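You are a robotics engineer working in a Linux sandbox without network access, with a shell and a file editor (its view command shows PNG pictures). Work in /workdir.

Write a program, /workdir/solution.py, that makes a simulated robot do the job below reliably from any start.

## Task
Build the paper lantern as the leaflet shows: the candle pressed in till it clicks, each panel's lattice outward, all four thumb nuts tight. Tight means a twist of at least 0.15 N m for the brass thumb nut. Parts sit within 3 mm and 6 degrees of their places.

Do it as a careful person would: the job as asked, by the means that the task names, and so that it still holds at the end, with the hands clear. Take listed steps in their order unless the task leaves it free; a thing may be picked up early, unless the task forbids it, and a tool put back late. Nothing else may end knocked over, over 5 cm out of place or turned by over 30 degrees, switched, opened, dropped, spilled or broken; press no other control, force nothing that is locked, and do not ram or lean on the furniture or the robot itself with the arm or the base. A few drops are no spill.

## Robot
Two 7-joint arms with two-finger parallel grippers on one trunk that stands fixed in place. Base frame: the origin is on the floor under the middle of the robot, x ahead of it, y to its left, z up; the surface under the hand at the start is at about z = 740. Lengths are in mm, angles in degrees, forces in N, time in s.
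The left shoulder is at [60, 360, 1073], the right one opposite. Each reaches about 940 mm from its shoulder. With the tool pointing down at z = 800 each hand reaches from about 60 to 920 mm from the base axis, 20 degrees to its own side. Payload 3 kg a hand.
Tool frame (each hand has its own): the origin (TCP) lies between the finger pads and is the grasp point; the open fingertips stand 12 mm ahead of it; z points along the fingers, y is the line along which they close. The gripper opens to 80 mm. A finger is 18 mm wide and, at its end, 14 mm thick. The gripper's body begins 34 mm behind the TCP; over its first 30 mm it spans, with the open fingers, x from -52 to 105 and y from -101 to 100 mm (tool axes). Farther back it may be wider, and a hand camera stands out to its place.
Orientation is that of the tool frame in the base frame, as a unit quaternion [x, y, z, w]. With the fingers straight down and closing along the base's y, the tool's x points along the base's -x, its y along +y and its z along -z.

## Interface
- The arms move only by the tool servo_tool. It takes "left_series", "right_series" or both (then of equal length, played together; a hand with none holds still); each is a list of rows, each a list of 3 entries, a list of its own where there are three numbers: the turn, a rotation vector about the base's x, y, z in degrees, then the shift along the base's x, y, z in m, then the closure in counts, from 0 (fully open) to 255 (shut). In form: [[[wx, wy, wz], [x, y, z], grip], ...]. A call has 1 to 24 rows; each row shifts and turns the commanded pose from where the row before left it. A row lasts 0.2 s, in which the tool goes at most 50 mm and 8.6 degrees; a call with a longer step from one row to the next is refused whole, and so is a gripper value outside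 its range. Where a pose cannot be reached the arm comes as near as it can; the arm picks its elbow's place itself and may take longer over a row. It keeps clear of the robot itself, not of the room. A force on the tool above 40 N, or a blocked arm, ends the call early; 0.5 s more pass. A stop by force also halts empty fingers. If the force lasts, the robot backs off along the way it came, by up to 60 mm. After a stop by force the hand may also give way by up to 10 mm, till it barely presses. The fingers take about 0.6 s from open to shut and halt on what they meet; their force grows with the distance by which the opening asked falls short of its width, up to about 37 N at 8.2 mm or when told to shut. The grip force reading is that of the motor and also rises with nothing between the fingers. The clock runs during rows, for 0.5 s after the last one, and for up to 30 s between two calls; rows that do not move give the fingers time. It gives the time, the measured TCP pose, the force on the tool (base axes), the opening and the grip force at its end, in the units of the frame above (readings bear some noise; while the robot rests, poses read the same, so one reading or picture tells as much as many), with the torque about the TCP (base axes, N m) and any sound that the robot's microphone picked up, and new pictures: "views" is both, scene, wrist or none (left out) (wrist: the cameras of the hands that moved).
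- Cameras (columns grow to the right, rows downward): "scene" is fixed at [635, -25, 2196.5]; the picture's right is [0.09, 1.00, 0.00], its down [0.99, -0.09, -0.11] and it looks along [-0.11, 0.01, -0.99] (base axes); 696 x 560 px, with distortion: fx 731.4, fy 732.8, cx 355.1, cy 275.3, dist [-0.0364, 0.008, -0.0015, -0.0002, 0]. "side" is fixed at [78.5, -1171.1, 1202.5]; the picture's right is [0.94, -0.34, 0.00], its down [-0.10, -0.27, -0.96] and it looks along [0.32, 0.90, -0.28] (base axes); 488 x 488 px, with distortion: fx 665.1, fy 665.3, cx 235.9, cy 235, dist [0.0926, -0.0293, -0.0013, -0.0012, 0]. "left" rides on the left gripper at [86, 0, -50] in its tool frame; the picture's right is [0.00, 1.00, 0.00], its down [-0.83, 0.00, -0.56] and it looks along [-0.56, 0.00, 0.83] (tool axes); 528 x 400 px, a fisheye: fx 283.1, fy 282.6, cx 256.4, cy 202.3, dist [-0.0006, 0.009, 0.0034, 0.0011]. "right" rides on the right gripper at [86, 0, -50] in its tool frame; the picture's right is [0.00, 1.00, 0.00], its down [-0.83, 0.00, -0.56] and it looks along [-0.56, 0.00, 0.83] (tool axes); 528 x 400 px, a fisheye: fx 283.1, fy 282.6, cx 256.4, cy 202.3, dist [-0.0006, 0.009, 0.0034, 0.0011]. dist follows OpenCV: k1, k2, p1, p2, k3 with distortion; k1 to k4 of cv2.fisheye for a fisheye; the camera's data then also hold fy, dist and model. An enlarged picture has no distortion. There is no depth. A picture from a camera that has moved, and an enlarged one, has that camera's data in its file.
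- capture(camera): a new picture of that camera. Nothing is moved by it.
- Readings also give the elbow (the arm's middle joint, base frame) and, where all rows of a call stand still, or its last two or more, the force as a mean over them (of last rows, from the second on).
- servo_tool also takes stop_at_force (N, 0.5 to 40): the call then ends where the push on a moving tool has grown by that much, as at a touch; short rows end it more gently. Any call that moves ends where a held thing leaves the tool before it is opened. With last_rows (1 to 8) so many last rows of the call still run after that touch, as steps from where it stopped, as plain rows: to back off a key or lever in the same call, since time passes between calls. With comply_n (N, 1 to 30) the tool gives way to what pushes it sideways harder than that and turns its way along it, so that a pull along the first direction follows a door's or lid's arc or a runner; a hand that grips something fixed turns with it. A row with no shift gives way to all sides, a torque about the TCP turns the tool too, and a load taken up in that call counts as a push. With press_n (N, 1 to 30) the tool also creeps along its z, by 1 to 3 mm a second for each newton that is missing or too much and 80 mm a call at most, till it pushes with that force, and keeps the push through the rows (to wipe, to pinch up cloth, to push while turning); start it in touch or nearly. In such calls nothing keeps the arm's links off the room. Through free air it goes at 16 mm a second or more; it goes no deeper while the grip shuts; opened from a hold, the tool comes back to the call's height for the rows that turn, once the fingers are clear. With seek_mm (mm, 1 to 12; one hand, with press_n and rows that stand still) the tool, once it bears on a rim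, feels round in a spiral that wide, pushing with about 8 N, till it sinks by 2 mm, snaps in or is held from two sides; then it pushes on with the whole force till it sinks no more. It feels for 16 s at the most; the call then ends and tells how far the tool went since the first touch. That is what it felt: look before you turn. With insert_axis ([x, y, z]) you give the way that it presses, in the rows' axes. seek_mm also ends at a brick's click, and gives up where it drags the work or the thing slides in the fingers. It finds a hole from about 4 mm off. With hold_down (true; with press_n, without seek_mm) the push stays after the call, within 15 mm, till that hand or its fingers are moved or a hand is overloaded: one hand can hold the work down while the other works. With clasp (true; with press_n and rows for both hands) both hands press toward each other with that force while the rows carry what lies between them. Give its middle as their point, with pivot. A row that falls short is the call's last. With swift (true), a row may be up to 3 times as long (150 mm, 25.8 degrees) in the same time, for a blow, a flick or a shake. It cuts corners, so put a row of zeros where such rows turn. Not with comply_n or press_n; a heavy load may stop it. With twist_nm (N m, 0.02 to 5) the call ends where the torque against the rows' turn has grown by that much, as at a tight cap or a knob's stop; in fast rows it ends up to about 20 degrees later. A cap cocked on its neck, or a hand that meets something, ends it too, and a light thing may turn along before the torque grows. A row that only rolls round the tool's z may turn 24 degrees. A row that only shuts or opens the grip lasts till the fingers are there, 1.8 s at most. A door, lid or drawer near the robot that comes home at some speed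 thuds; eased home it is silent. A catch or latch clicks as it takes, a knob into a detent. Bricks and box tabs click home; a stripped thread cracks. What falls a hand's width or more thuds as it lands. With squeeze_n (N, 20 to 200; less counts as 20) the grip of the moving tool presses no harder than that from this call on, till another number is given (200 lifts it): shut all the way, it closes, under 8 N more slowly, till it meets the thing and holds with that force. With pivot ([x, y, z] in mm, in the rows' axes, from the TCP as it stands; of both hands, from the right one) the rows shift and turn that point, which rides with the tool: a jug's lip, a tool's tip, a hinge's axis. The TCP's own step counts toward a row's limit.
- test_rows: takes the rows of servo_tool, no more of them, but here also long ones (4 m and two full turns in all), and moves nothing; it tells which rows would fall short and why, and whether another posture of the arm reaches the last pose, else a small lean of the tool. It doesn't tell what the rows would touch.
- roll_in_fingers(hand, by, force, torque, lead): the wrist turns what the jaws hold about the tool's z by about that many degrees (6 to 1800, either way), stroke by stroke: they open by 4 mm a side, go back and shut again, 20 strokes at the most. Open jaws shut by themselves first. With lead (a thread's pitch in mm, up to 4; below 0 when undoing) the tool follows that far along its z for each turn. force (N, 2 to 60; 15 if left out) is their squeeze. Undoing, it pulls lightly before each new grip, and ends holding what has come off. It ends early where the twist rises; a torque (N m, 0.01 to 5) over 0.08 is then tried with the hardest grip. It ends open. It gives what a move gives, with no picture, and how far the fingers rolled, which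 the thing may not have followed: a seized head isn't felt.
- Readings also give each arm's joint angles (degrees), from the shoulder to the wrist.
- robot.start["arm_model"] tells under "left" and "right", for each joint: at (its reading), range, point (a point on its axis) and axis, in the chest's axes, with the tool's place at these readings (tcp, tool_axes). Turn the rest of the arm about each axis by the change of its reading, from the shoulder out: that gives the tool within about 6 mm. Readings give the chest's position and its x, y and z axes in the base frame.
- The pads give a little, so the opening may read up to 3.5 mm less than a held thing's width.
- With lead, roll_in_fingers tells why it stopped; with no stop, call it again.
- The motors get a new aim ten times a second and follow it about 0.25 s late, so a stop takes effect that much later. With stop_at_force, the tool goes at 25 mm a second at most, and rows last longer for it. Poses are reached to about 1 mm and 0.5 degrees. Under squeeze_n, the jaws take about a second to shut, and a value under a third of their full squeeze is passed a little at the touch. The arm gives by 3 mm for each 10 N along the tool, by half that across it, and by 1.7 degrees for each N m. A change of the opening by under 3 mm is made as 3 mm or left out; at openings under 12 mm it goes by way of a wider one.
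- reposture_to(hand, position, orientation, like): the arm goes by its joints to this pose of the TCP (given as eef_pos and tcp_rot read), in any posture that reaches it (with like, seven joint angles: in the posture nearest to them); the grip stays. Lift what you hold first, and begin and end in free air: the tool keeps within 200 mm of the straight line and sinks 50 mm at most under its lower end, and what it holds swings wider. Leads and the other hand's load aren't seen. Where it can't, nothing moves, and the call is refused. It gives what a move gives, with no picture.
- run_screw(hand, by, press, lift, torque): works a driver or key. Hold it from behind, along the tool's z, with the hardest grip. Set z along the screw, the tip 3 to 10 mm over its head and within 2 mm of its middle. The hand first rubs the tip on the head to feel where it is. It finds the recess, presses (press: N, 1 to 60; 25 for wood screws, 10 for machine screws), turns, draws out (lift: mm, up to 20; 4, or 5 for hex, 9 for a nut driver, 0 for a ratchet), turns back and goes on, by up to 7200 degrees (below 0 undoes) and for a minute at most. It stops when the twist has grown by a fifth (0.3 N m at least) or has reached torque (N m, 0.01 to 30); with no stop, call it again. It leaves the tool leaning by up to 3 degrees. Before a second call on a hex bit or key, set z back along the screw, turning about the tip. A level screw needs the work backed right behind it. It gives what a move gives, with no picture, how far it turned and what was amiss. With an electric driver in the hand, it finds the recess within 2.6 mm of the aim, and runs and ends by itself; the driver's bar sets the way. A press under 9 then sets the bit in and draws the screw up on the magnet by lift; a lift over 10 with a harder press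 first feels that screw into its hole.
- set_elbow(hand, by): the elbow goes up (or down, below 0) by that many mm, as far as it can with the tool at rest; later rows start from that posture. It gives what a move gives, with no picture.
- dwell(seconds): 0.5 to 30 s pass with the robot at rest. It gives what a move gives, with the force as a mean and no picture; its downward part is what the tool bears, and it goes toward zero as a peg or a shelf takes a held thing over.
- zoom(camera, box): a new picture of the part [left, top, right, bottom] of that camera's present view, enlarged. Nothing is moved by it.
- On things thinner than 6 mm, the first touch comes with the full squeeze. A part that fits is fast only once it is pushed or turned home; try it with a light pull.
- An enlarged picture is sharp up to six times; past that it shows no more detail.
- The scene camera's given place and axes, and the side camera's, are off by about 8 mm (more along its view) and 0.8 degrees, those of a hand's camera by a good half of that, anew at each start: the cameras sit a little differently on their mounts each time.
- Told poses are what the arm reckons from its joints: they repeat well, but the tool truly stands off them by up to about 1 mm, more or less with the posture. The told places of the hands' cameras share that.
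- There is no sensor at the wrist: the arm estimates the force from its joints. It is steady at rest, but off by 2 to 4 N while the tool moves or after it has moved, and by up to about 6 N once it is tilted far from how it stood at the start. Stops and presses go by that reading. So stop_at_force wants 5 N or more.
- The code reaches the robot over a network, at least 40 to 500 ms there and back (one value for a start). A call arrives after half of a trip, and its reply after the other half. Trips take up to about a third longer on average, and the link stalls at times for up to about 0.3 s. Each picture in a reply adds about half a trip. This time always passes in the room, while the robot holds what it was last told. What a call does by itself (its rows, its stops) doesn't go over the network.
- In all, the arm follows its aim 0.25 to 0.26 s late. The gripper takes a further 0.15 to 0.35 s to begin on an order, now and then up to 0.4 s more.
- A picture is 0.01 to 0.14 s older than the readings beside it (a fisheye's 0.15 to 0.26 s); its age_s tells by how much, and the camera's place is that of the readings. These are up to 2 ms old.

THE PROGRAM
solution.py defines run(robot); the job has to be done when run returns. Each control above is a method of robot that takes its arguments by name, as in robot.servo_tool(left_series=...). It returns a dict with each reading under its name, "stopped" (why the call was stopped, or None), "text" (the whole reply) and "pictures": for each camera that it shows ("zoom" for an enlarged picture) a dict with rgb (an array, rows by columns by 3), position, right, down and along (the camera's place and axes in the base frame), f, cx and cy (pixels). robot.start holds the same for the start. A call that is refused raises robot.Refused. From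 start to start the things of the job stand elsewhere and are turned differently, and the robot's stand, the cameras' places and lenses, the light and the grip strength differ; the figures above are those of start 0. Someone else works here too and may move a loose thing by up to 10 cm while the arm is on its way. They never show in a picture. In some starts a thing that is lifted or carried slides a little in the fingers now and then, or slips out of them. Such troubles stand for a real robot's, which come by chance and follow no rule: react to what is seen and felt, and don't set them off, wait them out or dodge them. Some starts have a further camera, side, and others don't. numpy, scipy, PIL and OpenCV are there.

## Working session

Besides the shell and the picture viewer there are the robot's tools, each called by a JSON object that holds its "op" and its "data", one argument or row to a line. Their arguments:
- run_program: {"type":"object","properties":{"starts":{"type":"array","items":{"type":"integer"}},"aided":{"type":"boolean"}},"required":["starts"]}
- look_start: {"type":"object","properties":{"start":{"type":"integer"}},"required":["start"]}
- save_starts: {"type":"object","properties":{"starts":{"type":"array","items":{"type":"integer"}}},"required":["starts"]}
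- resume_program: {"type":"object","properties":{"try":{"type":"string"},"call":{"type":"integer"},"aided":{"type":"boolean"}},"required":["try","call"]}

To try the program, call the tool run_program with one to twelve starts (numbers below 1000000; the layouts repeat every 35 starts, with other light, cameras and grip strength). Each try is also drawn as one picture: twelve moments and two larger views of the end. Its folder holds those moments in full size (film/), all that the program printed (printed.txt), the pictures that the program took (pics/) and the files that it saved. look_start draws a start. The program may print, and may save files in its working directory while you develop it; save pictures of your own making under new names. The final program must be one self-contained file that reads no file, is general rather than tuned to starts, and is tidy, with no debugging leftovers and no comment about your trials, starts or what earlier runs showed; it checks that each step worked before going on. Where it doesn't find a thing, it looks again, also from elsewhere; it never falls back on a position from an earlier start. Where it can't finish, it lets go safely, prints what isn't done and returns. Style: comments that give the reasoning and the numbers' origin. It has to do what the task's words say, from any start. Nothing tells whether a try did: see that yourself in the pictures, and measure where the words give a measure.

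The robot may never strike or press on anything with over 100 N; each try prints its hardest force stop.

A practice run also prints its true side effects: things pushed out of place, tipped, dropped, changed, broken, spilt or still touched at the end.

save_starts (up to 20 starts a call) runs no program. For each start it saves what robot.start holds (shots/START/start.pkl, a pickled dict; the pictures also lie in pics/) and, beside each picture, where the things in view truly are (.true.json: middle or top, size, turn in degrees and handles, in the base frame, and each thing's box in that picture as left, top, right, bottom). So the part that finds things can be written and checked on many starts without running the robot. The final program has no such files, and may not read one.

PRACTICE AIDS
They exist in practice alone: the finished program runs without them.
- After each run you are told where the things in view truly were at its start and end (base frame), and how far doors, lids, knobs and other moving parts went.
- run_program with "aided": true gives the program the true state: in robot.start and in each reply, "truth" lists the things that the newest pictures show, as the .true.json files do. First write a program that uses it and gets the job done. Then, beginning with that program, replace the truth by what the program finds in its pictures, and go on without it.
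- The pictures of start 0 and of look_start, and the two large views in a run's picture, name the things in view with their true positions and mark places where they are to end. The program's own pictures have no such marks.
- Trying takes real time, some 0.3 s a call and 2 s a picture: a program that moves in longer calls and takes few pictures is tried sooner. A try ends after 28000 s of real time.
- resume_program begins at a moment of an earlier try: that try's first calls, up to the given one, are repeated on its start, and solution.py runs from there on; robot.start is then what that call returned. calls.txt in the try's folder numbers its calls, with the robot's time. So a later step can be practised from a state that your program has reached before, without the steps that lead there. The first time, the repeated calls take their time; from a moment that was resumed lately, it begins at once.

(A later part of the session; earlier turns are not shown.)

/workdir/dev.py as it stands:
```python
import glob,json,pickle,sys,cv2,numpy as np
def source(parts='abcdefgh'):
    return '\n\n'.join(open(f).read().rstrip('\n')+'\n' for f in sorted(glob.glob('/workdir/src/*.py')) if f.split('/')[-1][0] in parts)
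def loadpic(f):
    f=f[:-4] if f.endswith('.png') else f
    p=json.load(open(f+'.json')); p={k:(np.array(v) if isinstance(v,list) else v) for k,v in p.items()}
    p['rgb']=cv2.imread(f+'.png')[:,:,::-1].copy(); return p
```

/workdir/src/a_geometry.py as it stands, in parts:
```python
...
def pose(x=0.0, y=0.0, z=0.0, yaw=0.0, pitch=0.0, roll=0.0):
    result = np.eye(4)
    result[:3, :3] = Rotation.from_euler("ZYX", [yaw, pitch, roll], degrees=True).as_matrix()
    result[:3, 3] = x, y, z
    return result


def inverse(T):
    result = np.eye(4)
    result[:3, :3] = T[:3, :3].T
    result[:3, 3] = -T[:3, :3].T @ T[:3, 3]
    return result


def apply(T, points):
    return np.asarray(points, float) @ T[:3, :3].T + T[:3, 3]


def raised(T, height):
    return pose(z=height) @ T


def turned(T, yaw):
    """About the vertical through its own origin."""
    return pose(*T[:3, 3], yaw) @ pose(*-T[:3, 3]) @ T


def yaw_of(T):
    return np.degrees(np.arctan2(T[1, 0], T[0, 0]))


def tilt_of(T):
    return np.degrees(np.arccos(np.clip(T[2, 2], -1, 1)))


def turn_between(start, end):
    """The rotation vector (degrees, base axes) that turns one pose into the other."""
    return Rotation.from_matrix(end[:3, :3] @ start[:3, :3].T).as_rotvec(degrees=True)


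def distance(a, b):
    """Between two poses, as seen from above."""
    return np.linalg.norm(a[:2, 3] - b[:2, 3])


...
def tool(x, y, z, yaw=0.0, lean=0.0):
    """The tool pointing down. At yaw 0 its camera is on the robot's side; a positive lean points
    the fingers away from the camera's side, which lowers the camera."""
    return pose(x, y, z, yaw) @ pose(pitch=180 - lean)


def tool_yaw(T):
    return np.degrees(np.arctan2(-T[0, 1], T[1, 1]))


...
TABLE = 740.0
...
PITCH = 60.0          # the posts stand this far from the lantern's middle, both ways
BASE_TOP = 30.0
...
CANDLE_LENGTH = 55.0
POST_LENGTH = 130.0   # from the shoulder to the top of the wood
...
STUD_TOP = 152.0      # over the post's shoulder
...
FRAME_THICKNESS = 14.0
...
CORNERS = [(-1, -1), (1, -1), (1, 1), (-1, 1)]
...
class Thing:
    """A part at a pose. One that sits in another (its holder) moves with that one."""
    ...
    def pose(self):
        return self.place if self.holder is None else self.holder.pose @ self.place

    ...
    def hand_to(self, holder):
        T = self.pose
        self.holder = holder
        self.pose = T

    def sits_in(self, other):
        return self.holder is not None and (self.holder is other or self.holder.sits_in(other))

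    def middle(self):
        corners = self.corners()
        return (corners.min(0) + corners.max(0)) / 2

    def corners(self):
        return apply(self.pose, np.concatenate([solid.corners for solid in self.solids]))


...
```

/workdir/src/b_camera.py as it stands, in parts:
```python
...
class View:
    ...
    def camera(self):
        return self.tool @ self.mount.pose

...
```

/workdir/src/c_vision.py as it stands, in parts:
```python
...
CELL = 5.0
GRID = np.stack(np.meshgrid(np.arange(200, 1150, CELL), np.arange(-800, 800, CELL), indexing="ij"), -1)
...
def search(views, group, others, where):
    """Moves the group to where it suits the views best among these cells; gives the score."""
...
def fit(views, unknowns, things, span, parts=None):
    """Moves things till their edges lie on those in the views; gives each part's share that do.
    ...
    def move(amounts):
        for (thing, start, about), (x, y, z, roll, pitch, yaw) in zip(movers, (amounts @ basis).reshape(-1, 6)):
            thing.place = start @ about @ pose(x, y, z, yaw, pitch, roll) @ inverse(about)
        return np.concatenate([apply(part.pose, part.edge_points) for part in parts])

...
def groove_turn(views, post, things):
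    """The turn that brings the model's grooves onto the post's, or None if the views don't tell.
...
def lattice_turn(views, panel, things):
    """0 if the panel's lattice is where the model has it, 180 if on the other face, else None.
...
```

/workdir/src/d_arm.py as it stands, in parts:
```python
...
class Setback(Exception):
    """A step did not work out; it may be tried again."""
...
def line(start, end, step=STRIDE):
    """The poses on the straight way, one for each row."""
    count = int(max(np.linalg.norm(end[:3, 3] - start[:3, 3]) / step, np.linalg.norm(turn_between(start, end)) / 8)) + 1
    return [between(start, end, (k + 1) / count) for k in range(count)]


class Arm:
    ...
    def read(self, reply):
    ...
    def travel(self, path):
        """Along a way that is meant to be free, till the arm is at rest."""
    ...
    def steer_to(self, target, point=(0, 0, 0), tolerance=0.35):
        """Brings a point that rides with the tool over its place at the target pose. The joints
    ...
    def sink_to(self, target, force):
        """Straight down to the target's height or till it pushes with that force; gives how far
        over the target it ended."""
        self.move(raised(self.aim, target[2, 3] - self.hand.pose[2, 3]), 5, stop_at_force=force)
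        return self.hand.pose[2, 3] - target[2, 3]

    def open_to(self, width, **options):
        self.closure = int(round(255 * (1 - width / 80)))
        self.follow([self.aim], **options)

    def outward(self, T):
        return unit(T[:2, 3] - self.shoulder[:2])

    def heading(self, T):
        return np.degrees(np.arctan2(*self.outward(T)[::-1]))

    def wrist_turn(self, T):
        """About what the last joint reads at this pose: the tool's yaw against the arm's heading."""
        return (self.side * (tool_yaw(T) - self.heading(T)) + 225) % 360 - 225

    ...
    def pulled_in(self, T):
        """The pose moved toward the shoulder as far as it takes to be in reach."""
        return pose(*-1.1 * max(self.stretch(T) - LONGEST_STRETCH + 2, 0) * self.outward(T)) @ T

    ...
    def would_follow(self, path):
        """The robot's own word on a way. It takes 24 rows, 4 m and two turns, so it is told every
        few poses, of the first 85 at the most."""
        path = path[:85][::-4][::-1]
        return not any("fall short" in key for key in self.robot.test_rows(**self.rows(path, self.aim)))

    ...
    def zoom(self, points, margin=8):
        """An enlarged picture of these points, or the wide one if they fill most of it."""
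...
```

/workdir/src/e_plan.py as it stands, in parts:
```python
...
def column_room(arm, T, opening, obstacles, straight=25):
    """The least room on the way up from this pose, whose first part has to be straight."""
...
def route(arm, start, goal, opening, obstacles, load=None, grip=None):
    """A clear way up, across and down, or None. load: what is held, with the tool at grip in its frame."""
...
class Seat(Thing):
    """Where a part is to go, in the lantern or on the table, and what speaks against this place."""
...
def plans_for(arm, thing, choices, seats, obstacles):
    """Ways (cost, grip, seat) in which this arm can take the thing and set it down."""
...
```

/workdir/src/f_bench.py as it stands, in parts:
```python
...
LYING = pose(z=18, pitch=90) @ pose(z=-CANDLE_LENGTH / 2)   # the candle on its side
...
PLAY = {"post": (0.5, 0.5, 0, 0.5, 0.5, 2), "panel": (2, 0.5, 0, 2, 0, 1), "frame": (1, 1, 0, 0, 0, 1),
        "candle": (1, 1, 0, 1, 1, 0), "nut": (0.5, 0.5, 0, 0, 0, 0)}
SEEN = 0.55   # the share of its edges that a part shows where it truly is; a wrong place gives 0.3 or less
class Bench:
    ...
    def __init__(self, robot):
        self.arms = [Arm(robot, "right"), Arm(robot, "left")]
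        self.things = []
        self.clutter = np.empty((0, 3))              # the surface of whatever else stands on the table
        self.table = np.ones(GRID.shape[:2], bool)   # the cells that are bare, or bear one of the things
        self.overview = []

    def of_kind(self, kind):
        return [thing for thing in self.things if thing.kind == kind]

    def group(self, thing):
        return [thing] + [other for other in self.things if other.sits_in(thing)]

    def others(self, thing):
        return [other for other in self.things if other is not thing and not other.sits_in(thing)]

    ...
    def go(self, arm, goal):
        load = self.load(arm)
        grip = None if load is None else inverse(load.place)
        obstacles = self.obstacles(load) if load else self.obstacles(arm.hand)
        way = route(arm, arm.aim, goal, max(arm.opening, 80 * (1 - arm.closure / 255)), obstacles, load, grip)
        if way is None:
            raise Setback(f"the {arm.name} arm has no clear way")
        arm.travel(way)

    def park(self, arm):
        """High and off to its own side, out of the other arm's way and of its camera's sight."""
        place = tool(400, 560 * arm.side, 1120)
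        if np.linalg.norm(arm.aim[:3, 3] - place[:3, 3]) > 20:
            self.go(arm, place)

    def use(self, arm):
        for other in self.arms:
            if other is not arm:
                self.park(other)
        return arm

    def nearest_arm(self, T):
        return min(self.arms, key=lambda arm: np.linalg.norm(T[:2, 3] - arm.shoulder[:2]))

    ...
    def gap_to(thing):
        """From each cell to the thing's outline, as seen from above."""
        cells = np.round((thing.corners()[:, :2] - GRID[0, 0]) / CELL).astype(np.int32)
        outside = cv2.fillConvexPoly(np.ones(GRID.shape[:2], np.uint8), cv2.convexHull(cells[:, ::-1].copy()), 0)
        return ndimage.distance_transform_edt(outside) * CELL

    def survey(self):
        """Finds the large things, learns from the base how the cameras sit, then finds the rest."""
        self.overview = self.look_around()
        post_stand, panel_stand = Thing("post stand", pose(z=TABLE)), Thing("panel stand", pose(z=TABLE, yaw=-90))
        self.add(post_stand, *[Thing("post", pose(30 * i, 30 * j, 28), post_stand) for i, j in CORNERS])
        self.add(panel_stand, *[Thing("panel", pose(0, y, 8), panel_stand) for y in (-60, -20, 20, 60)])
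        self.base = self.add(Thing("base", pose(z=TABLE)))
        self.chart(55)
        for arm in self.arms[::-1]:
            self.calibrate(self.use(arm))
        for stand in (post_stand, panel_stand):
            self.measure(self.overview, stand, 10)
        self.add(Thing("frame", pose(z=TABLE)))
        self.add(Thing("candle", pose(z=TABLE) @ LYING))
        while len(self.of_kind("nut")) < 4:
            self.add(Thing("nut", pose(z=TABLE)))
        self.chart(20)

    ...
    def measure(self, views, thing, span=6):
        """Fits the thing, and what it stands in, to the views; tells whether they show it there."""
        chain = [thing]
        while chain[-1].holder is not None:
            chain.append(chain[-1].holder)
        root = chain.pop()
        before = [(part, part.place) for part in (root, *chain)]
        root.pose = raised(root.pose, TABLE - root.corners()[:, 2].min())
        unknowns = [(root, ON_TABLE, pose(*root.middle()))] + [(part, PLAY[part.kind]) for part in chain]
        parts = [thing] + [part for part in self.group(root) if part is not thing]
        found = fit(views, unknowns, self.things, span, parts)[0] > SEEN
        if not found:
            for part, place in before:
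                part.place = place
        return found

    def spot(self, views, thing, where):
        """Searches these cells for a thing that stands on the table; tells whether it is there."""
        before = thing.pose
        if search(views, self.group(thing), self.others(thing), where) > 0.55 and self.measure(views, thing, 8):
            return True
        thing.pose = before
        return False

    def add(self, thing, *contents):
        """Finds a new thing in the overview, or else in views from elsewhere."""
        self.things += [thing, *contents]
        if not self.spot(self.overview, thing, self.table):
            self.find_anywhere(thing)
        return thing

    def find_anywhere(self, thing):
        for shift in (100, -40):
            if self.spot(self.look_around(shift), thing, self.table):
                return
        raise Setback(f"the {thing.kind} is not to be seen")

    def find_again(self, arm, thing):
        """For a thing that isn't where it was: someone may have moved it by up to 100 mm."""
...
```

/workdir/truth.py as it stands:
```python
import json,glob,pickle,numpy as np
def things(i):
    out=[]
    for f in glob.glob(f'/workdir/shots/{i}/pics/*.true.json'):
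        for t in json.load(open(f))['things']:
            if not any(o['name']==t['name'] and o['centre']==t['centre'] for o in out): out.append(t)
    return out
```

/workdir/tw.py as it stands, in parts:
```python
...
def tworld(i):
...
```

```bash
cd /workdir; python3 - <<'E'
s=open('src/f_bench.py').read()
s=s.replace('''        obstacles = self.obstacles(load) if load else self.obstacles(arm.hand)
        way = route(arm, arm.aim, goal, max(arm.opening, 80 * (1 - arm.closure / 255)), obstacles, load, grip)
''','''        opening = max(arm.opening, 80 * (1 - arm.closure / 255))
        way = route(arm, arm.aim, goal, opening, self.obstacles(arm.hand), load, grip)
''')
s=s.replace('''        self.overview = []
''','''        self.overview = []
        self.base = None
        self.calibrated = False
''')
s=s.replace('''        for stand in (post_stand, panel_stand):
            self.measure(self.overview, stand, 10)
''','''        self.calibrated = True
        for stand in (post_stand, panel_stand):
            if not self.measure(self.overview, stand, 10):
                self.find_again(self.use(self.nearest_arm(stand.pose)), stand)
''')
s=s.replace('''        while len(self.of_kind("nut")) < 4:
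            self.add(Thing("nut", pose(z=TABLE)))
''','''        for _ in range(4):   # a nut that the posts hide is looked for again when its turn comes
            nut = Thing("nut", pose(z=TABLE))
            if self.spot(self.overview, nut, self.table):
                self.things.append(nut)
''')
s=s.replace('''        root = chain.pop()
        before''','''        root = chain.pop()
        if root.kind.endswith("stand"):   # the neighbours lean within their play too
            chain = self.group(root)[1:]
        before''')
s=s.replace('''        if search(views, self.group(thing), self.others(thing), where) > 0.55 and self.measure(views, thing, 8):
            return True
''','''        score = search(views, self.group(thing), self.others(thing), where)
        if score > 0.55 and (not self.calibrated or self.measure(views, thing, 8)):
            return True
''')
s=s.replace('''        self.things += [thing, *contents]
        if not self.spot(self.overview, thing, self.table):
            self.find_anywhere(thing)
        return thing
''','''        self.things += [thing, *contents]
        try:
            if not self.spot(self.overview, thing, self.table):
                self.find_anywhere(thing)
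        except Setback:
            del self.things[self.things.index(thing):]
            raise
        return thing
''')
open('src/f_bench.py','w').write(s)
E
cat > src/g_job.py <<'E'
# ---------------------------------------------------------------------------------------------
# Taking a part and setting it down
# ---------------------------------------------------------------------------------------------

# Over its grip, where the hand stops to measure a part.
HOVER = {"base": 150, "candle": 70, "post": 60, "panel": 60, "frame": 120, "nut": 70}
# How a part may lie in the fingers other than planned, along and about the tool's axes.
IN_HAND = {"base": (1.5, 0.5, 1, 1, 1, 3), "candle": (2, 0.4, 2, 0.5, 3, 0.5), "post": (2, 0.4, 1.5, 0.3, 2, 0.3),
           "panel": (0.7, 0.7, 0.3, 0.4, 0.5, 0.1), "frame": (1, 1, 1, 1, 1, 1), "nut": (1.5, 0.5, 1.5, 0, 0, 0)}
# With no more than this left to go, a part is in and may be let go.
NEARLY_HOME = {"candle": 6, "post": 7, "panel": 20, "frame": 5, "nut": 9}
# Where a part is tried when it doesn't go in at the measured place.
NUDGES = [(0, 0), (0, 0), (1, 0), (-1, 0), (0, 1), (0, -1)]


class NoWay(Setback):
    """No grip takes a part from where it is to where it belongs."""


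class Fitter(Bench):
    def __init__(self, robot):
        super().__init__(robot)
        self.work_spot = None

    def plan(self, things, choices, seats):
        """The best arm, thing, grip and seat. seats: gives the seats for an arm and a thing."""
        plans = []
        for thing in things:
            obstacles = self.obstacles(thing)
            for arm in self.arms:
                if np.linalg.norm(thing.pose[:2, 3] - arm.shoulder[:2]) < 950:
                    plans += [(*plan, arm, thing) for plan in plans_for(arm, thing, choices, seats(arm, thing), obstacles)]
        for _, grip, seat, arm, thing in sorted(plans, key=lambda plan: plan[0])[:12]:
            start, end, kind = thing.pose @ grip, seat.pose @ grip, thing.kind
            lifted, lined_up = raised(start, self.lift(thing)), raised(end, seat.heights(kind)[0])
            coming = route(arm, arm.aim, arm.pulled_in(raised(start, HOVER[kind])), OPENING[kind], self.obstacles())
            going = route(arm, lifted, lined_up, WIDTH[kind], self.obstacles(thing), thing, grip)
            if coming and going and self.use(arm).would_follow([*coming, start, *going, end]):
                return arm, thing, grip, seat
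        raise NoWay(f"no grip takes the {things[0].kind} to its place")

    def lift(self, thing):
        """How far a part has to rise to be free of what it stands in."""
        return LINE_UP[thing.kind][0] if thing.sits_in(self.base) else 25

    def inspect(self, arm, thing):
        """Measures a part from where the hand is; tells whether it is there."""
        view = arm.zoom(thing.corners(), 14)
        if not self.measure([view], thing):
            return False
        if thing.kind == "post":
            turn = groove_turn([view], thing, self.things)
            if turn is None:
                turn = self.look_over(arm, thing, groove_turn, [(turn, 1000, 86) for turn in (0, -90, 80)])
            thing.place = thing.place @ pose(yaw=turn)
        return True

    def look_over(self, arm, thing, judge, lookouts):
        """Looks at a part from one place after another till the views tell which way round it is."""
        views = []
        for lookout in lookouts:
            self.go(arm, arm.lookout(thing.middle(), *lookout))
            views.append(arm.zoom(thing.corners(), 14))
            if not self.measure(views[-1:], thing):
                self.find_again(arm, thing)
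                views = []
            turn = judge(views, thing, self.things)
            if turn is not None:
                return turn
        raise Setback(f"the views don't tell which way round the {thing.kind} is")

    def take(self, things, choices, seats):
        """Picks one of the things up; gives the arm, the thing and its seat."""
        measured = None
        for _ in range(6):
            arm, thing, grip, seat = self.plan(things, choices, seats)
            kind, planned = thing.kind, thing.pose
            arm.open_to(OPENING[kind])
            hover = arm.pulled_in(raised(planned @ grip, HOVER[kind]))
            if np.linalg.norm(hover[:3, 3] - arm.aim[:3, 3]) > 10 or np.abs(turn_between(hover, arm.aim)).max() > 8:
                self.go(arm, hover)
            elif measured is thing:
                break
            if not self.inspect(arm, thing):
                self.find_again(arm, thing)
                if kind == "candle":
                    raise Setback("the candle has been moved")
                continue
            measured = thing
            if distance(planned, thing.pose) < 2 and np.abs(turn_between(planned, thing.pose)).max() < 5:
                break
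        else:
            raise Setback(f"the {kind} doesn't stay where it is seen")
        self.grasp(arm, thing, grip)
        return arm, thing, seat

    def grasp(self, arm, thing, grip):
        # A part in a slot is approached and drawn along its own lean, or it would drag its stand.
        kind, target = thing.kind, thing.pose @ grip
        axis = thing.pose[:3, 2] if thing.holder else np.array([0.0, 0.0, 1.0])
        arm.steer_to(pose(*22 * axis) @ target, tolerance=0.7)
        if arm.move(pose(*target[:3, 3] - arm.hand.pose[:3, 3]) @ arm.aim, 5, stop_at_force=8):
            raise Setback(f"the fingers met something on their way to the {kind}")
        arm.open_to(0, squeeze_n=25 if kind == "candle" else 200)   # wax is spared the full grip
        if abs(arm.opening - WIDTH[kind]) > 3.5:
            arm.open_to(OPENING[kind])
            raise Setback(f"the fingers closed to {arm.opening} mm, not on the {kind}")
        height = self.lift(thing)
        self.origin = Seat(thing.place, thing.holder)
        # The pads centre the part between them and square it; along them it stays as it stood.
        offset = apply(inverse(target), arm.hand.pose[:3, 3]) * [1, 0, 1]
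        thing.holder, thing.place = arm.hand, pose(*-offset) @ inverse(grip)
        arm.travel(line(arm.aim, pose(*height * axis) @ arm.aim, 8))

    def aimed(self, seat):
        """The seat, shifted and turned with the posts around it, which have play in their sockets."""
        tops = np.array([apply(inverse(self.base.pose) @ post.pose, (0, 0, POST_LENGTH))[:2]
                         for post in self.posts_at(seat)])
        if not len(tops):
            return seat.pose
        places = PITCH * np.sign(tops)
        a, b = places - places.mean(0), tops - tops.mean(0)
        turn = np.degrees(np.arctan2((a[:, 0] * b[:, 1] - a[:, 1] * b[:, 0]).sum(), (a * b).sum()))
        return self.base.pose @ pose(*(tops - places).mean(0)) @ turned(seat.place, turn)

    def posts_at(self, seat):
        return [post for post in self.of_kind("post")
                if post.holder is seat.holder is self.base and distance(post.pose, seat.pose) < 95]

    def line_up(self, arm, thing, seat):
        """Measures the held part and its seat in the same picture, so that the camera's errors cancel."""
        kind, posts = thing.kind, self.posts_at(seat)
        if kind == "panel":
            sight = np.concatenate([apply(post.pose, [(14 * i, 14 * j, z) for i, j in CORNERS for z in (100, STUD_TOP)])
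                                    for post in posts])
        else:
            sight = np.r_[thing.corners(), apply(seat.pose, [(28 * i, 28 * j, 0) for i, j in CORNERS])]
        view = arm.zoom(sight)
        before = [(part, part.place) for part in (thing, self.base, *posts)]
        unknowns = [(self.base, (2, 2, 1, 0, 0, 1))] + [(post, PLAY["post"]) for post in posts]
        if kind != "panel":
            unknowns.append((thing, IN_HAND[kind], arm.hand.pose))
        lantern = self.group(self.base)
        shares = fit([view], unknowns, self.things, 4, [thing, *lantern])
        seen = max(share for share, part in zip(shares[1:], lantern) if part in (posts or [self.base]))
        if seen < SEEN or (kind != "panel" and shares[0] < SEEN):
            for part, place in before:
                part.place = place
        return kind == "panel" or shares[0] > SEEN, seen > SEEN

    def gauge_load(self, arm, thing, slack=1):
        """Measures how a part lies in the fingers; tells whether it is seen there."""
        views = [arm.zoom(thing.corners())]
        if thing.kind == "panel":   # what counts is its lower edge, which is seen end on
            end = 54 * np.sign(apply(inverse(thing.pose), views[0].camera[:3, 3])[0])
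            views.append(arm.zoom(apply(thing.pose, [(end, -6, 0), (end, 6, 0), (end, 0, 60), (1.1 * end, 0, 0)])))
        before = thing.place
        freedom = np.multiply(IN_HAND[thing.kind], (slack, 1, slack, 1, slack, 1))
        if fit(views, [(thing, freedom, arm.hand.pose)], self.things, 3 * slack)[0] > SEEN:
            return True
        thing.place = before
        return False

    def put(self, arm, thing, seat):
        kind, heights = thing.kind, seat.heights(thing.kind)
        in_lantern = seat.holder is self.base
        if kind == "panel":
            self.show_to_camera(arm, thing, seat)
        self.go(arm, raised(seat.pose @ inverse(thing.place), heights[0]))
        for nudge in NUDGES:
            for height in heights:
                if height != heights[0]:
                    arm.sink_to(raised(target, height), 6)
                if in_lantern:
                    held, there = self.line_up(arm, thing, seat)
                    if not held and not self.gauge_load(arm, thing, 4):
                        raise Setback(f"the {kind} is not seen in the fingers")
                    if not there:
                        self.find_again(arm, self.base)
                        self.go(arm, raised(seat.pose @ inverse(thing.place), heights[0]))
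                        break
                target = self.aimed(seat) @ pose(*nudge) @ inverse(thing.place)
                arm.steer_to(raised(target, height), thing.place[:3, 3], 0.35 if in_lantern else 3)
            else:
                left = arm.sink_to(raised(target, -4), 6) - 4
                if in_lantern and kind != "nut" and left < heights[-1] - 9:   # it has entered
                    left = arm.sink_to(raised(target, -4), 10) - 4 if left > 1.5 else left
                if left < (NEARLY_HOME[kind] if in_lantern else 4):
                    return target
                arm.travel(line(arm.aim, raised(arm.aim, heights[0] - left), 8))
        raise Setback(f"the {kind} doesn't go into its place")

    def show_to_camera(self, arm, thing, seat):
        """A dark panel shows against the bare table only, so it is measured there on its way."""
        self.go(arm, arm.pulled_in(pose(*-150 * arm.outward(seat.pose), 175) @ seat.pose @ inverse(thing.place)))
        if not (self.gauge_load(arm, thing) or self.gauge_load(arm, thing, 4)):
            raise Setback("the panel is not seen in the fingers")

    def release(self, arm, thing, seat):
        thing.hand_to(seat.holder)
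        thing.pose = self.aimed(seat) if seat.holder else seat.pose
        arm.open_to(OPENING[thing.kind])
        self.rise(arm, HOVER[thing.kind])

    def rise(self, arm, height):
        arm.travel([arm.pulled_in(T) for T in line(arm.aim, raised(arm.aim, height), 15)])

    def carry(self, things, choices, seats):
        arm, thing, seat = self.take(things, choices, seats)
        self.put(arm, thing, seat)
        self.release(arm, thing, seat)
        return arm, thing, seat

    # ---- Making room

    def clearance(self, without):
        """From each cell to the table's edge or to the nearest clutter, low thing and tall thing."""
        gaps = {True: [], False: []}
        for thing in self.others(without):
            gaps[bool(thing.corners()[:, 2].max() > TABLE + 50)].append(self.gap_to(thing))
        far = [np.full(GRID.shape[:2], 999.0)]
        return (ndimage.distance_transform_edt(self.table) * CELL,
                np.min(gaps[False] + far, 0), np.min(gaps[True] + far, 0))

    def free_seats(self, arm, thing):
        """Places on the table, clear of the work spot, from which the part can be taken for fitting."""
        edge, low, tall = self.clearance(thing)
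        reach = np.linalg.norm(GRID - arm.shoulder[:2], axis=-1)
        fine = ((edge > 70) & (low > 70) & (tall > 110) & (reach > 380) & (reach < 640)
                & (np.linalg.norm(GRID - self.work_spot, axis=-1) > 240))
        costs = np.where(fine, np.linalg.norm(GRID - thing.pose[:2, 3], axis=-1) / 300 + 60 / (1 + low), np.inf)
        obstacles, seats = self.obstacles(thing), []
        while len(seats) < 6 and costs.min() < np.inf:
            cell = np.unravel_index(costs.argmin(), costs.shape)
            spot = pose(*GRID[cell], TABLE)
            if thing.kind == "candle":
                places = [spot @ pose(yaw=arm.heading(spot) + turn) @ LYING for turn in (-90, 0, 90, 180)]
            else:
                places = [spot @ pose(yaw=yaw_of(thing.pose) + arm.heading(spot) - arm.heading(thing.pose))]
            seats += [Seat(place, cost=costs[cell]) for place in places
                      if any(column_room(arm, place @ grip, OPENING[thing.kind], obstacles) > 5
                             for _, grip in GRIPS[thing.kind][::3])]
            costs[np.linalg.norm(GRID - GRID[cell], axis=-1) < 70] = np.inf
        return seats

    def move_aside(self, things):
        self.carry(things, ANY_GRIPS[things[0].kind], self.free_seats)

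    def choose_work_spot(self):
        """Where both arms reach all corners of the lantern with upright tools and the hands have
        room beside the stands: where the base stands if that will do."""
        gaps = [ndimage.distance_transform_edt(self.table) * CELL - 115]
        gaps += [self.gap_to(thing) - 170 for thing in self.things if thing.kind in ("post stand", "panel stand", "frame")]
        gaps += [650 - np.linalg.norm(GRID - arm.shoulder[:2], axis=-1) for arm in self.arms]
        gaps.append(GRID[..., 0] - 420)   # nearer than this the elbows are cramped
        away = np.linalg.norm(GRID - self.base.pose[:2, 3], axis=-1)
        merit = np.min(gaps, 0)
        if merit.flat[away.argmin()] > 0:
            return self.base.pose[:2, 3]
        small = np.min([self.gap_to(thing) for thing in self.things if thing.kind in ("nut", "candle")], 0)
        merit = np.minimum(merit, 20) + np.minimum(small, 150) / 10 - away / 50
        return GRID[np.unravel_index(merit.argmax(), merit.shape)]
E
cat > src/h_lantern.py <<'E'
# ---------------------------------------------------------------------------------------------
# The leaflet's steps
# ---------------------------------------------------------------------------------------------

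CANDLE_SEAT = 32.5   # the cup's floor, over the table
FRAME_SEAT = BASE_TOP + POST_LENGTH
NUT_SEAT = FRAME_SEAT + FRAME_THICKNESS
TIGHT = 0.25         # N m; the task asks for 0.15


class Lantern(Fitter):
    def __init__(self, robot):
        super().__init__(robot)
        self.fitted = []

    def loose(self, kind):
        return [thing for thing in self.of_kind(kind) if thing not in self.fitted]

    def vacant(self, kind, places):
        """Seats at those of these places on the base where no such part is fitted yet."""
        seats = [Seat(place, self.base) for place in places]
        taken = [thing.pose for thing in self.fitted if thing.kind == kind]
        return lambda arm, thing: [seat for seat in seats if all(distance(seat.pose, T) > 30 for T in taken)]

    def fit_part(self, kind, places):
        """Takes a loose part to a vacant place; one that is out of reach for that is moved first."""
        try:
            arm, thing, seat = self.take(self.loose(kind), GRIPS[kind], self.vacant(kind, places))
        except NoWay:
            if kind not in ANY_GRIPS:
                raise
            self.move_aside(self.loose(kind))
            return None, None, None
        self.put(arm, thing, seat)
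        return arm, thing, seat

    def confirm(self, arm, thing, seat):
        """The picture has to show the part in its seat, well within the task's 3 mm and 6 degrees."""
        if not self.inspect(arm, thing):
            raise Setback(f"the {thing.kind} is not seen in its place")
        if distance(thing.pose, seat.pose) > 2.5 or np.linalg.norm(turn_between(thing.pose, seat.pose)) > 5:
            raise Setback(f"the {thing.kind} is not in its place")
        self.fitted.append(thing)

    def place_base(self):
        self.work_spot = self.choose_work_spot()
        if np.linalg.norm(self.work_spot - self.base.pose[:2, 3]) > 1:
            seat = Seat(pose(*self.work_spot, TABLE, yaw_of(self.base.pose)))
            for thing in self.of_kind("nut") + self.of_kind("candle"):
                if distance(thing.pose, seat.pose) < 175:
                    self.move_aside([thing])
            arm, *_ = self.carry([self.base], GRIPS["base"], lambda arm, thing: [seat])
            if not self.inspect(arm, self.base):
                self.find_again(arm, self.base)
            for arm in sorted(self.arms, key=lambda other: other is not arm):
                self.calibrate(self.use(arm))
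        self.fitted.append(self.base)

    def fit_candle(self):
        candle, = self.of_kind("candle")
        if candle.holder is None:
            arm = self.use(self.nearest_arm(candle.pose))
            # From right over its middle both ends are in sight; far away, the camera gets there
            # with the hand turned round.
            turns = (0, -90, 80) if distance(candle.pose, pose(*arm.shoulder)) < 700 else (-180, -140, -195)
            turn = self.look_over(arm, candle, wick_turn, [(turn, 985, 0) for turn in turns])
            candle.pose = candle.pose @ pose(z=CANDLE_LENGTH / 2, roll=turn) @ pose(z=-CANDLE_LENGTH / 2)
            arm, _, seat = self.fit_part("candle", [pose(z=CANDLE_SEAT, yaw=yaw) for yaw in ALL_ROUND])
            if arm is None:
                return
            self.release(arm, candle, seat)
        self.press_candle(self.use(self.nearest_arm(candle.pose)), candle)

    def press_candle(self, arm, candle):
        """With the fingertips, which stay apart for the wick, harder each time till it clicks."""
        arm.open_to(10)
        self.go(arm, arm.lookout(candle.middle(), 0, TABLE + CANDLE_SEAT + CANDLE_LENGTH + 50))
        if not self.inspect(arm, candle):
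            self.find_again(arm, self.base)
            raise Setback("the candle is not seen in its cup")
        top = apply(candle.pose, (0, 0, CANDLE_LENGTH))
        touch = tool(*top[:2], top[2] + 12, tool_yaw(arm.aim))
        arm.steer_to(raised(touch, 10), tolerance=1)
        for force in (12, 20, 28, 36):
            arm.sink_to(raised(touch, -16), force)
            if arm.reply.get("heard"):
                self.fitted.append(candle)
                break
        self.rise(arm, 50)
        if candle not in self.fitted:
            raise Setback("the candle did not click")

    def fit_post(self):
        places = [pose(PITCH * i, PITCH * j, BASE_TOP, np.degrees(np.arctan2(-j, -i)) - 45) for i, j in CORNERS]
        arm, post, seat = self.fit_part("post", places)
        self.release(arm, post, seat)
        self.confirm(arm, post, seat)

    def sort_out_panels(self):
        """Sees which face of each panel bears the lattice, from before the stand."""
        panels = self.of_kind("panel")
        arm = self.use(self.nearest_arm(panels[0].holder.pose))
        self.go(arm, arm.lookout(panels[0].holder.middle(), 0, 1050, 240))
        view = arm.zoom(np.concatenate([panel.corners() for panel in panels]))
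        seen = self.measure([view], panels[0].holder)
        for panel in panels:
            turn = lattice_turn([view], panel, self.things) if seen else None
            if turn is None:
                turn = self.look_over(arm, panel, lattice_turn, [(turn, 1020, 200) for turn in (-50, 50, -100)])
            panel.place = panel.place @ pose(yaw=turn)
        self.panels_known = True

    def fit_panel(self):
        if not self.panels_known:
            self.sort_out_panels()
        arm, panel, seat = self.fit_part("panel", [pose(yaw=90 * k) @ pose(0, -PITCH, BASE_TOP) for k in range(4)])
        self.release(arm, panel, seat)
        self.confirm(arm, panel, seat)

    def fit_frame(self):
        arm, frame, seat = self.fit_part("frame", [pose(z=FRAME_SEAT, yaw=90 * k) for k in range(4)])
        if arm:
            self.release(arm, frame, seat)
            self.confirm(arm, frame, seat)

    def fit_nut(self):
        if not self.loose("nut"):
            self.add(Thing("nut", pose(z=TABLE)))
        places = [pose(PITCH * i, PITCH * j, NUT_SEAT, yaw) for i, j in CORNERS for yaw in (0, 120, 240)]
        arm, nut, seat = self.fit_part("nut", places)
        if arm is None:
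            return
        nut.hand_to(self.base)
        for _ in range(8):
            arm.read(arm.robot.roll_in_fingers(hand=arm.name, by=720, force=15, torque=TIGHT, lead=1.0))
            if arm.reply["stopped"]:
                break
        arm.aim = arm.hand.pose
        self.release(arm, nut, seat)
        self.confirm(arm, nut, seat)

    panels_known = False

    def recover(self):
        for arm in self.arms:
            thing = self.load(arm)
            if thing is not None:
                raise Setback("still holding")
            if arm.aim[2, 3] < CLEAR_HEIGHT:
                self.rise(arm, 60)

    def build(self):
        self.survey()
        for kind, count, step in (("base", 1, self.place_base), ("candle", 1, self.fit_candle),
                                  ("post", 4, self.fit_post), ("panel", 4, self.fit_panel),
                                  ("frame", 1, self.fit_frame), ("nut", 4, self.fit_nut)):
            for _ in range(2 * count + 4):
                if sum(thing.kind == kind for thing in self.fitted) == count:
                    break
                try:
                    step()
                except Setback as setback:
                    print("Setback:", setback)
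                    self.recover()
            else:
                raise Setback(f"the {kind} step failed")
        for arm in self.arms:
            self.park(arm)


def run(robot):
    lantern = Lantern(robot)
    try:
        lantern.build()
    except Setback as setback:
        print("Not done:", setback)
E
cat > t_plan.py <<'E'
# offline planner test: motion and vision stubbed
from tw import *
import time,sys
class FakeRobot:
    def __init__(s,i): s.start=pickle.load(open(f'shots/{i}/start.pkl','rb'))
    def test_rows(s,**k): return {}
class Fake(Lantern):
    def survey(s):
        W=tworld(s.i); s.things=W; s.base=s.of_kind('base')[0]
        for k in('post','panel'):
            for t in s.of_kind(k): t.hand_to(s.of_kind(k+' stand')[0])
        s.table=(GRID[...,0]>s.edge)&(np.abs(GRID[...,1])<720)
        for a in s.arms: a.aim=tool(400,560*a.side,1120)
    def go(s,arm,goal):
        load=s.load(arm); grip=None if load is None else inverse(load.place)
        way=route(arm,arm.aim,goal,arm.opening,s.obstacles(arm.hand),load,grip)
        if way is None: raise Setback('no way')
        arm.aim=goal; arm.hand.pose=goal; s.top=max(T[2,3] for T in way)
    def take(s,things,choices,seats):
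        arm,thing,grip,seat=s.plan(things,choices,seats)
        arm.opening=OPENING[thing.kind]; arm.closure=int(255*(1-arm.opening/80))
        s.go(arm,arm.pulled_in(raised(thing.pose@grip,HOVER[thing.kind])))
        T=thing.pose@grip; ob=s.obstacles(thing); E=seat.pose@grip
        s.log+=f' {arm.name[0]}:{thing.kind}{"" if seat.holder else "*"}'+(f'/{tilt_of(pose(pitch=180)@T):.0f}' if T[2,2]>-.999 else '')
        r=min(column_room(arm,T,arm.opening,ob),column_room(arm,E,arm.opening,ob))
        if r<3 and thing.kind not in('base',): s.log+=f'(r{r:.1f})'
        arm.hand.pose=T; h=s.lift(thing); thing.hand_to(arm.hand); arm.aim=arm.hand.pose=raised(T,h); arm.opening=WIDTH[thing.kind]; arm.closure=255
        return arm,thing,seat
    def put(s,arm,thing,seat):
        if thing.kind=='panel': s.show_to_camera(arm,thing,seat)
        s.go(arm,raised(seat.pose@inverse(thing.place),seat.heights(thing.kind)[0])); arm.aim=arm.hand.pose=seat.pose@inverse(thing.place)
        if thing.kind=='base': s.log+=f'[{seat.pose[0,3]:.0f},{seat.pose[1,3]:.0f},top{s.top:.0f}]'
    def gauge_load(s,*a): return True
    def release(s,arm,thing,seat):
        thing.hand_to(seat.holder); thing.pose=seat.pose; arm.opening=OPENING[thing.kind]; arm.aim=arm.hand.pose=arm.pulled_in(raised(arm.aim,HOVER[thing.kind]))
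    def inspect(s,*a): return True
    def calibrate(s,arm): pass
    def look_over(s,arm,thing,judge,lookouts): s.go(arm,arm.lookout(thing.middle(),*lookouts[0])); return 0
    def press_candle(s,arm,c): s.fitted.append(c)
    def sort_out_panels(s): s.panels_known=True
    def recover(s): raise Setback('stop')
    def fit_nut(s):
        places = [pose(PITCH * i, PITCH * j, NUT_SEAT, yaw) for i, j in CORNERS for yaw in (0, 120, 240)]
        arm,nut,seat=s.fit_part('nut',places)
        if arm: s.release(arm,nut,seat); s.fitted.append(nut)
for i in map(int,sys.argv[2:]):
    f=Fake(FakeRobot(i)); f.i=i; f.log=''; f.edge=int(sys.argv[1]); t=time.time()
    try: f.build()
    except Setback as e: f.log+=' FAIL'
    print(i,f.log.replace('r:','').replace('l:panel','P').replace('post','p').replace('nut','n'),f'{time.time()-t:.0f}s',flush=True)
E
(python3 t_plan.py 330 $(seq 0 17) > /tmp/a.txt 2>&1 & python3 t_plan.py 330 $(seq 18 34) > /tmp/b.txt 2>&1; wait; cat /tmp/a.txt /tmp/b.txt)
```

```text
0  l:base*[465,-25,top830] candle/45 l:p p p p P P P P frame n l:n n l:n(r2.2) 23s
1  n* l:base*[465,35,top830] candle/45 l:p p p p P P P P l:frame n n n n*/10 n 28s
Setback: no grip takes the nut to its place
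2  FAIL 1s
3  n* l:base*[465,-35,top830] candle/45 p p p p panel P P P l:frame n n n n*/42 n 20s
Setback: no grip takes the panel to its place
4  candle/45 p p p p P P P FAIL 5s
5  n* base*[525,-60,top830] candle/45 p(r3.0) p p p panel P P P l:frame n n n*/20 n l:n*/30 l:n 24s
6  base*[465,-10,top830] candle/45 p p p p panel P P P l:frame n n n n 18s
7  candle* candle/45 p p p p/8 P P P P l:frame n n n n*/10 n 25s
8  l:base*[465,120,top830] l:candle* candle/45 p l:p p p P P P P l:frame n(r3.0) n(r3.0) n*/10 n(r3.0) n*/10 n(r3.0) 22s
9  candle* base*[480,30,top830] candle/45 p p p p P P P P l:frame n l:n n n*/30 n 18s
10  l:candle* base*[465,5,top830] candle/45 l:p p p p panel P P P l:frame n n n n 28s
11  l:base*[465,-70,top830] candle* candle/45 p p p p panel P panel P frame n n n n*/10 n 23s
Setback: no grip takes the candle to its place
12  n* n* base*[465,-115,top830] FAIL 13s
Setback: no grip takes the panel to its place
13  base*[450,-145,top830] candle/45 p p p p P P P FAIL 7s
Setback: no grip takes the candle to its place
14  n* l:base*[510,80,top830] FAIL 5s
Setback: no grip takes the panel to its place
15  n* base*[465,-120,top830] candle/45 p p p p P panel P FAIL 12s
Setback: no grip takes the panel to its place
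16  n* l:n* l:base*/10[475,0,top895] l:candle* l:candle/45 p p p p P P P FAIL 18s
17  l:n* l:n* l:base*[465,105,top830] candle/45 l:p p p l:p P P P P l:frame l:n n n n 40s
Setback: no grip takes the candle to its place
18  l:n* l:base*[465,-120,top830] FAIL 8s
19  n* n* l:base*/10[520,-70,top830] candle/45 p p p p P P P P l:frame n l:n n n*/10 n 32s
20  l:base*[500,-90,top830] candle/45 p p p p/8 P P P P/24 l:frame n n n n*/20 n 15s
21  n* l:base*[470,40,top830] candle* candle/45 l:p p p p P P P P l:frame n(r3.0) n(r3.0) n(r3.0) n(r3.0) 31s
Setback: no grip takes the panel to its place
22  n* base*[460,-45,top830] candle* candle/45 l:p p p p panel P panel FAIL 19s
Setback: no grip takes the panel to its place
23  n* l:base*[465,45,top830] candle* candle/45 p p p/8 p/8 P P P FAIL 13s
Setback: no grip takes the panel to its place
24  n* base*[480,5,top830] l:candle/45 p p p p panel P P FAIL 12s
Setback: no grip takes the candle to its place
25  n* base*[465,45,top830] FAIL 5s
26  n* l:base*[440,-40,top830] candle* candle/45 p p p p P P P panel l:frame n n n n 29s
27  n* l:base*[465,120,top830] l:candle*/15(r2.2) l:candle/45 p p p/8 p/16 P P P P l:frame n n n n 31s
Setback: no grip takes the panel to its place
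28  base*[535,-45,top830] candle* candle/45 p p p p P P P FAIL 6s
29  n* l:candle*/15 base*[465,25,top830] l:candle/45 p p p p P P P P l:frame n n n l:n 30s
Setback: no grip takes the panel to its place
30  n* base*[465,-30,top830] candle/45 p p p p panel P P FAIL 15s
Setback: no grip takes the candle to its place
31  n* l:base*[465,-120,top830] FAIL 3s
Setback: no grip takes the panel to its place
32  candle* base*[515,20,top830] candle/45 p p p p P P P FAIL 6s
33  base*[460,-125,top830] candle* candle/45 p p p p P P P panel l:frame n n n n*/10 n 19s
34  l:n* base*[515,75,top830] l:candle*/15(r0.6) l:candle/45 p/8 p/16 p/24 p/40 P P P P l:frame n n n l:n*/10 l:n 31s
```

```bash
cd /workdir
sed -i 's/^for i in map(int,sys.argv\[2:\]):/for i in map(int,sys.argv[2:] if __name__=="__main__" else []):/' t_plan.py
cat > t_dbg.py <<'E'
from t_plan import *
from t_lay import plot
np.set_printoptions(precision=0,suppress=True)
ims=[]
for i in map(int,sys.argv[1:]):
    f=Fake(FakeRobot(i)); f.i=i; f.log=''; f.edge=330
    try: f.build()
    except Setback as e: pass
    kind=[k for k,n in (('candle',1),('post',4),('panel',4),('nut',4)) if f.loose(k)][0]
    for t in f.loose(kind):
        ob=f.obstacles(t)
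        for a in f.arms:
            print(i,kind,a.name,t.pose[:2,3],'d',round(distance(t.pose,pose(*a.shoulder))),'start ok',[(round(c,1),round(column_room(a,t.pose@g,OPENING[kind],ob),1),round(a.wrist_turn(t.pose@g))) for c,g in sorted(ANY_GRIPS.get(kind,GRIPS[kind]),key=lambda c:c[0]) if column_room(a,t.pose@g,OPENING[kind],ob)>0][:6])
            if kind=='panel':
                s=f.vacant('panel',[pose(yaw=90 * k) @ pose(0, -PITCH, BASE_TOP) for k in range(4)])(a,t)[0]
                print('   end',[(round(column_room(a,s.pose@g,16,ob,158),1),round(a.wrist_turn(s.pose@g))) for c,g in sorted(GRIPS[kind],key=lambda c:c[0])[:2]])
E
python3 t_dbg.py 4 13 15 24 28 32 2>&1 | grep -v Setback
```

```text
4 panel right [773. 136.] d 869 start ok []
   end [(np.float64(11.1), -71), (0.0, 109)]
4 panel left [773. 136.] d 747 start ok [(np.float64(0.0), np.float64(89.6), -66), (np.float64(0.6), np.float64(100.0), -67), (np.float64(0.6), np.float64(80.6), -65), (np.float64(1.0), np.float64(86.3), -66), (np.float64(1.0), np.float64(93.0), -66), (np.float64(1.2), np.float64(111.5), -68)]
   end [(0.0, -223), (np.float64(11.1), -43)]
13 panel right [640.  77.] d 726 start ok [(np.float64(0.0), np.float64(113.4), -62), (np.float64(0.6), np.float64(119.2), -61), (np.float64(0.6), np.float64(99.1), -63), (np.float64(1.0), np.float64(118.2), -62), (np.float64(1.0), np.float64(100.5), -62), (np.float64(1.2), np.float64(123.7), -60)]
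   end [(np.float64(11.1), -60), (0.0, 120)]
13 panel left [640.  77.] d 645 start ok [(np.float64(0.0), np.float64(113.4), -55), (np.float64(0.6), np.float64(127.8), -56), (np.float64(0.6), np.float64(99.1), -54), (np.float64(1.0), np.float64(108.0), -55), (np.float64(1.0), np.float64(118.2), -55), (np.float64(1.2), np.float64(142.3), -57)]
   end [(0.0, 134), (np.float64(11.1), -46)]
15 panel right [607. 147.] d 746 start ok [(np.float64(0.0), np.float64(119.6), -58), (np.float64(0.6), np.float64(125.0), -57), (np.float64(0.6), np.float64(111.1), -59), (np.float64(1.0), np.float64(128.1), -58), (np.float64(1.0), np.float64(110.6), -58), (np.float64(1.2), np.float64(124.7), -56)]
   end [(np.float64(11.1), -59), (0.0, 121)]
15 panel left [607. 147.] d 587 start ok [(np.float64(0.0), np.float64(142.1), -58), (np.float64(0.6), np.float64(155.2), -59), (np.float64(0.6), np.float64(129.4), -57), (np.float64(1.0), np.float64(126.1), -58), (np.float64(1.0), np.float64(153.3), -58), (np.float64(1.2), np.float64(168.5), -60)]
   end [(0.0, 132), (np.float64(11.1), -48)]
24 panel right [759. 127.] d 852 start ok [(np.float64(4.6), np.float64(62.9), -58), (np.float64(5.2), np.float64(69.0), -59)]
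   end [(np.float64(11.1), -76), (np.float64(11.1), 104)]
24 panel left [759. 127.] d 737 start ok [(np.float64(0.0), np.float64(133.5), -70), (np.float64(0.6), np.float64(135.3), -71), (np.float64(0.6), np.float64(127.4), -68), (np.float64(1.0), np.float64(133.3), -70), (np.float64(1.0), np.float64(134.1), -70), (np.float64(1.2), np.float64(138.8), -72)]
   end [(0.0, -210), (np.float64(11.1), -30)]
28 panel right [700. 155.] d 821 start ok []
   end [(np.float64(11.1), -47), (0.0, 133)]
28 panel left [700. 155.] d 672 start ok [(np.float64(0.0), np.float64(62.8), -34), (np.float64(0.6), np.float64(72.1), -35), (np.float64(0.6), np.float64(55.1), -34), (np.float64(1.0), np.float64(60.0), -34), (np.float64(1.0), np.float64(66.2), -34), (np.float64(1.2), np.float64(81.3), -36)]
   end [(0.0, 114), (np.float64(11.1), -66)]
32 panel right [841. 128.] d 921 start ok []
   end [(np.float64(11.1), -58), (0.0, 122)]
32 panel left [841. 128.] d 815 start ok [(np.float64(2.0), np.float64(146.3), -69), (np.float64(2.2), np.float64(153.3), -71), (np.float64(2.6), np.float64(154.2), -70), (np.float64(3.0), np.float64(153.1), -69), (np.float64(3.2), np.float64(161.1), -71), (np.float64(3.6), np.float64(160.1), -70)]
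   end [(0.0, 128), (np.float64(11.1), -52)]
```

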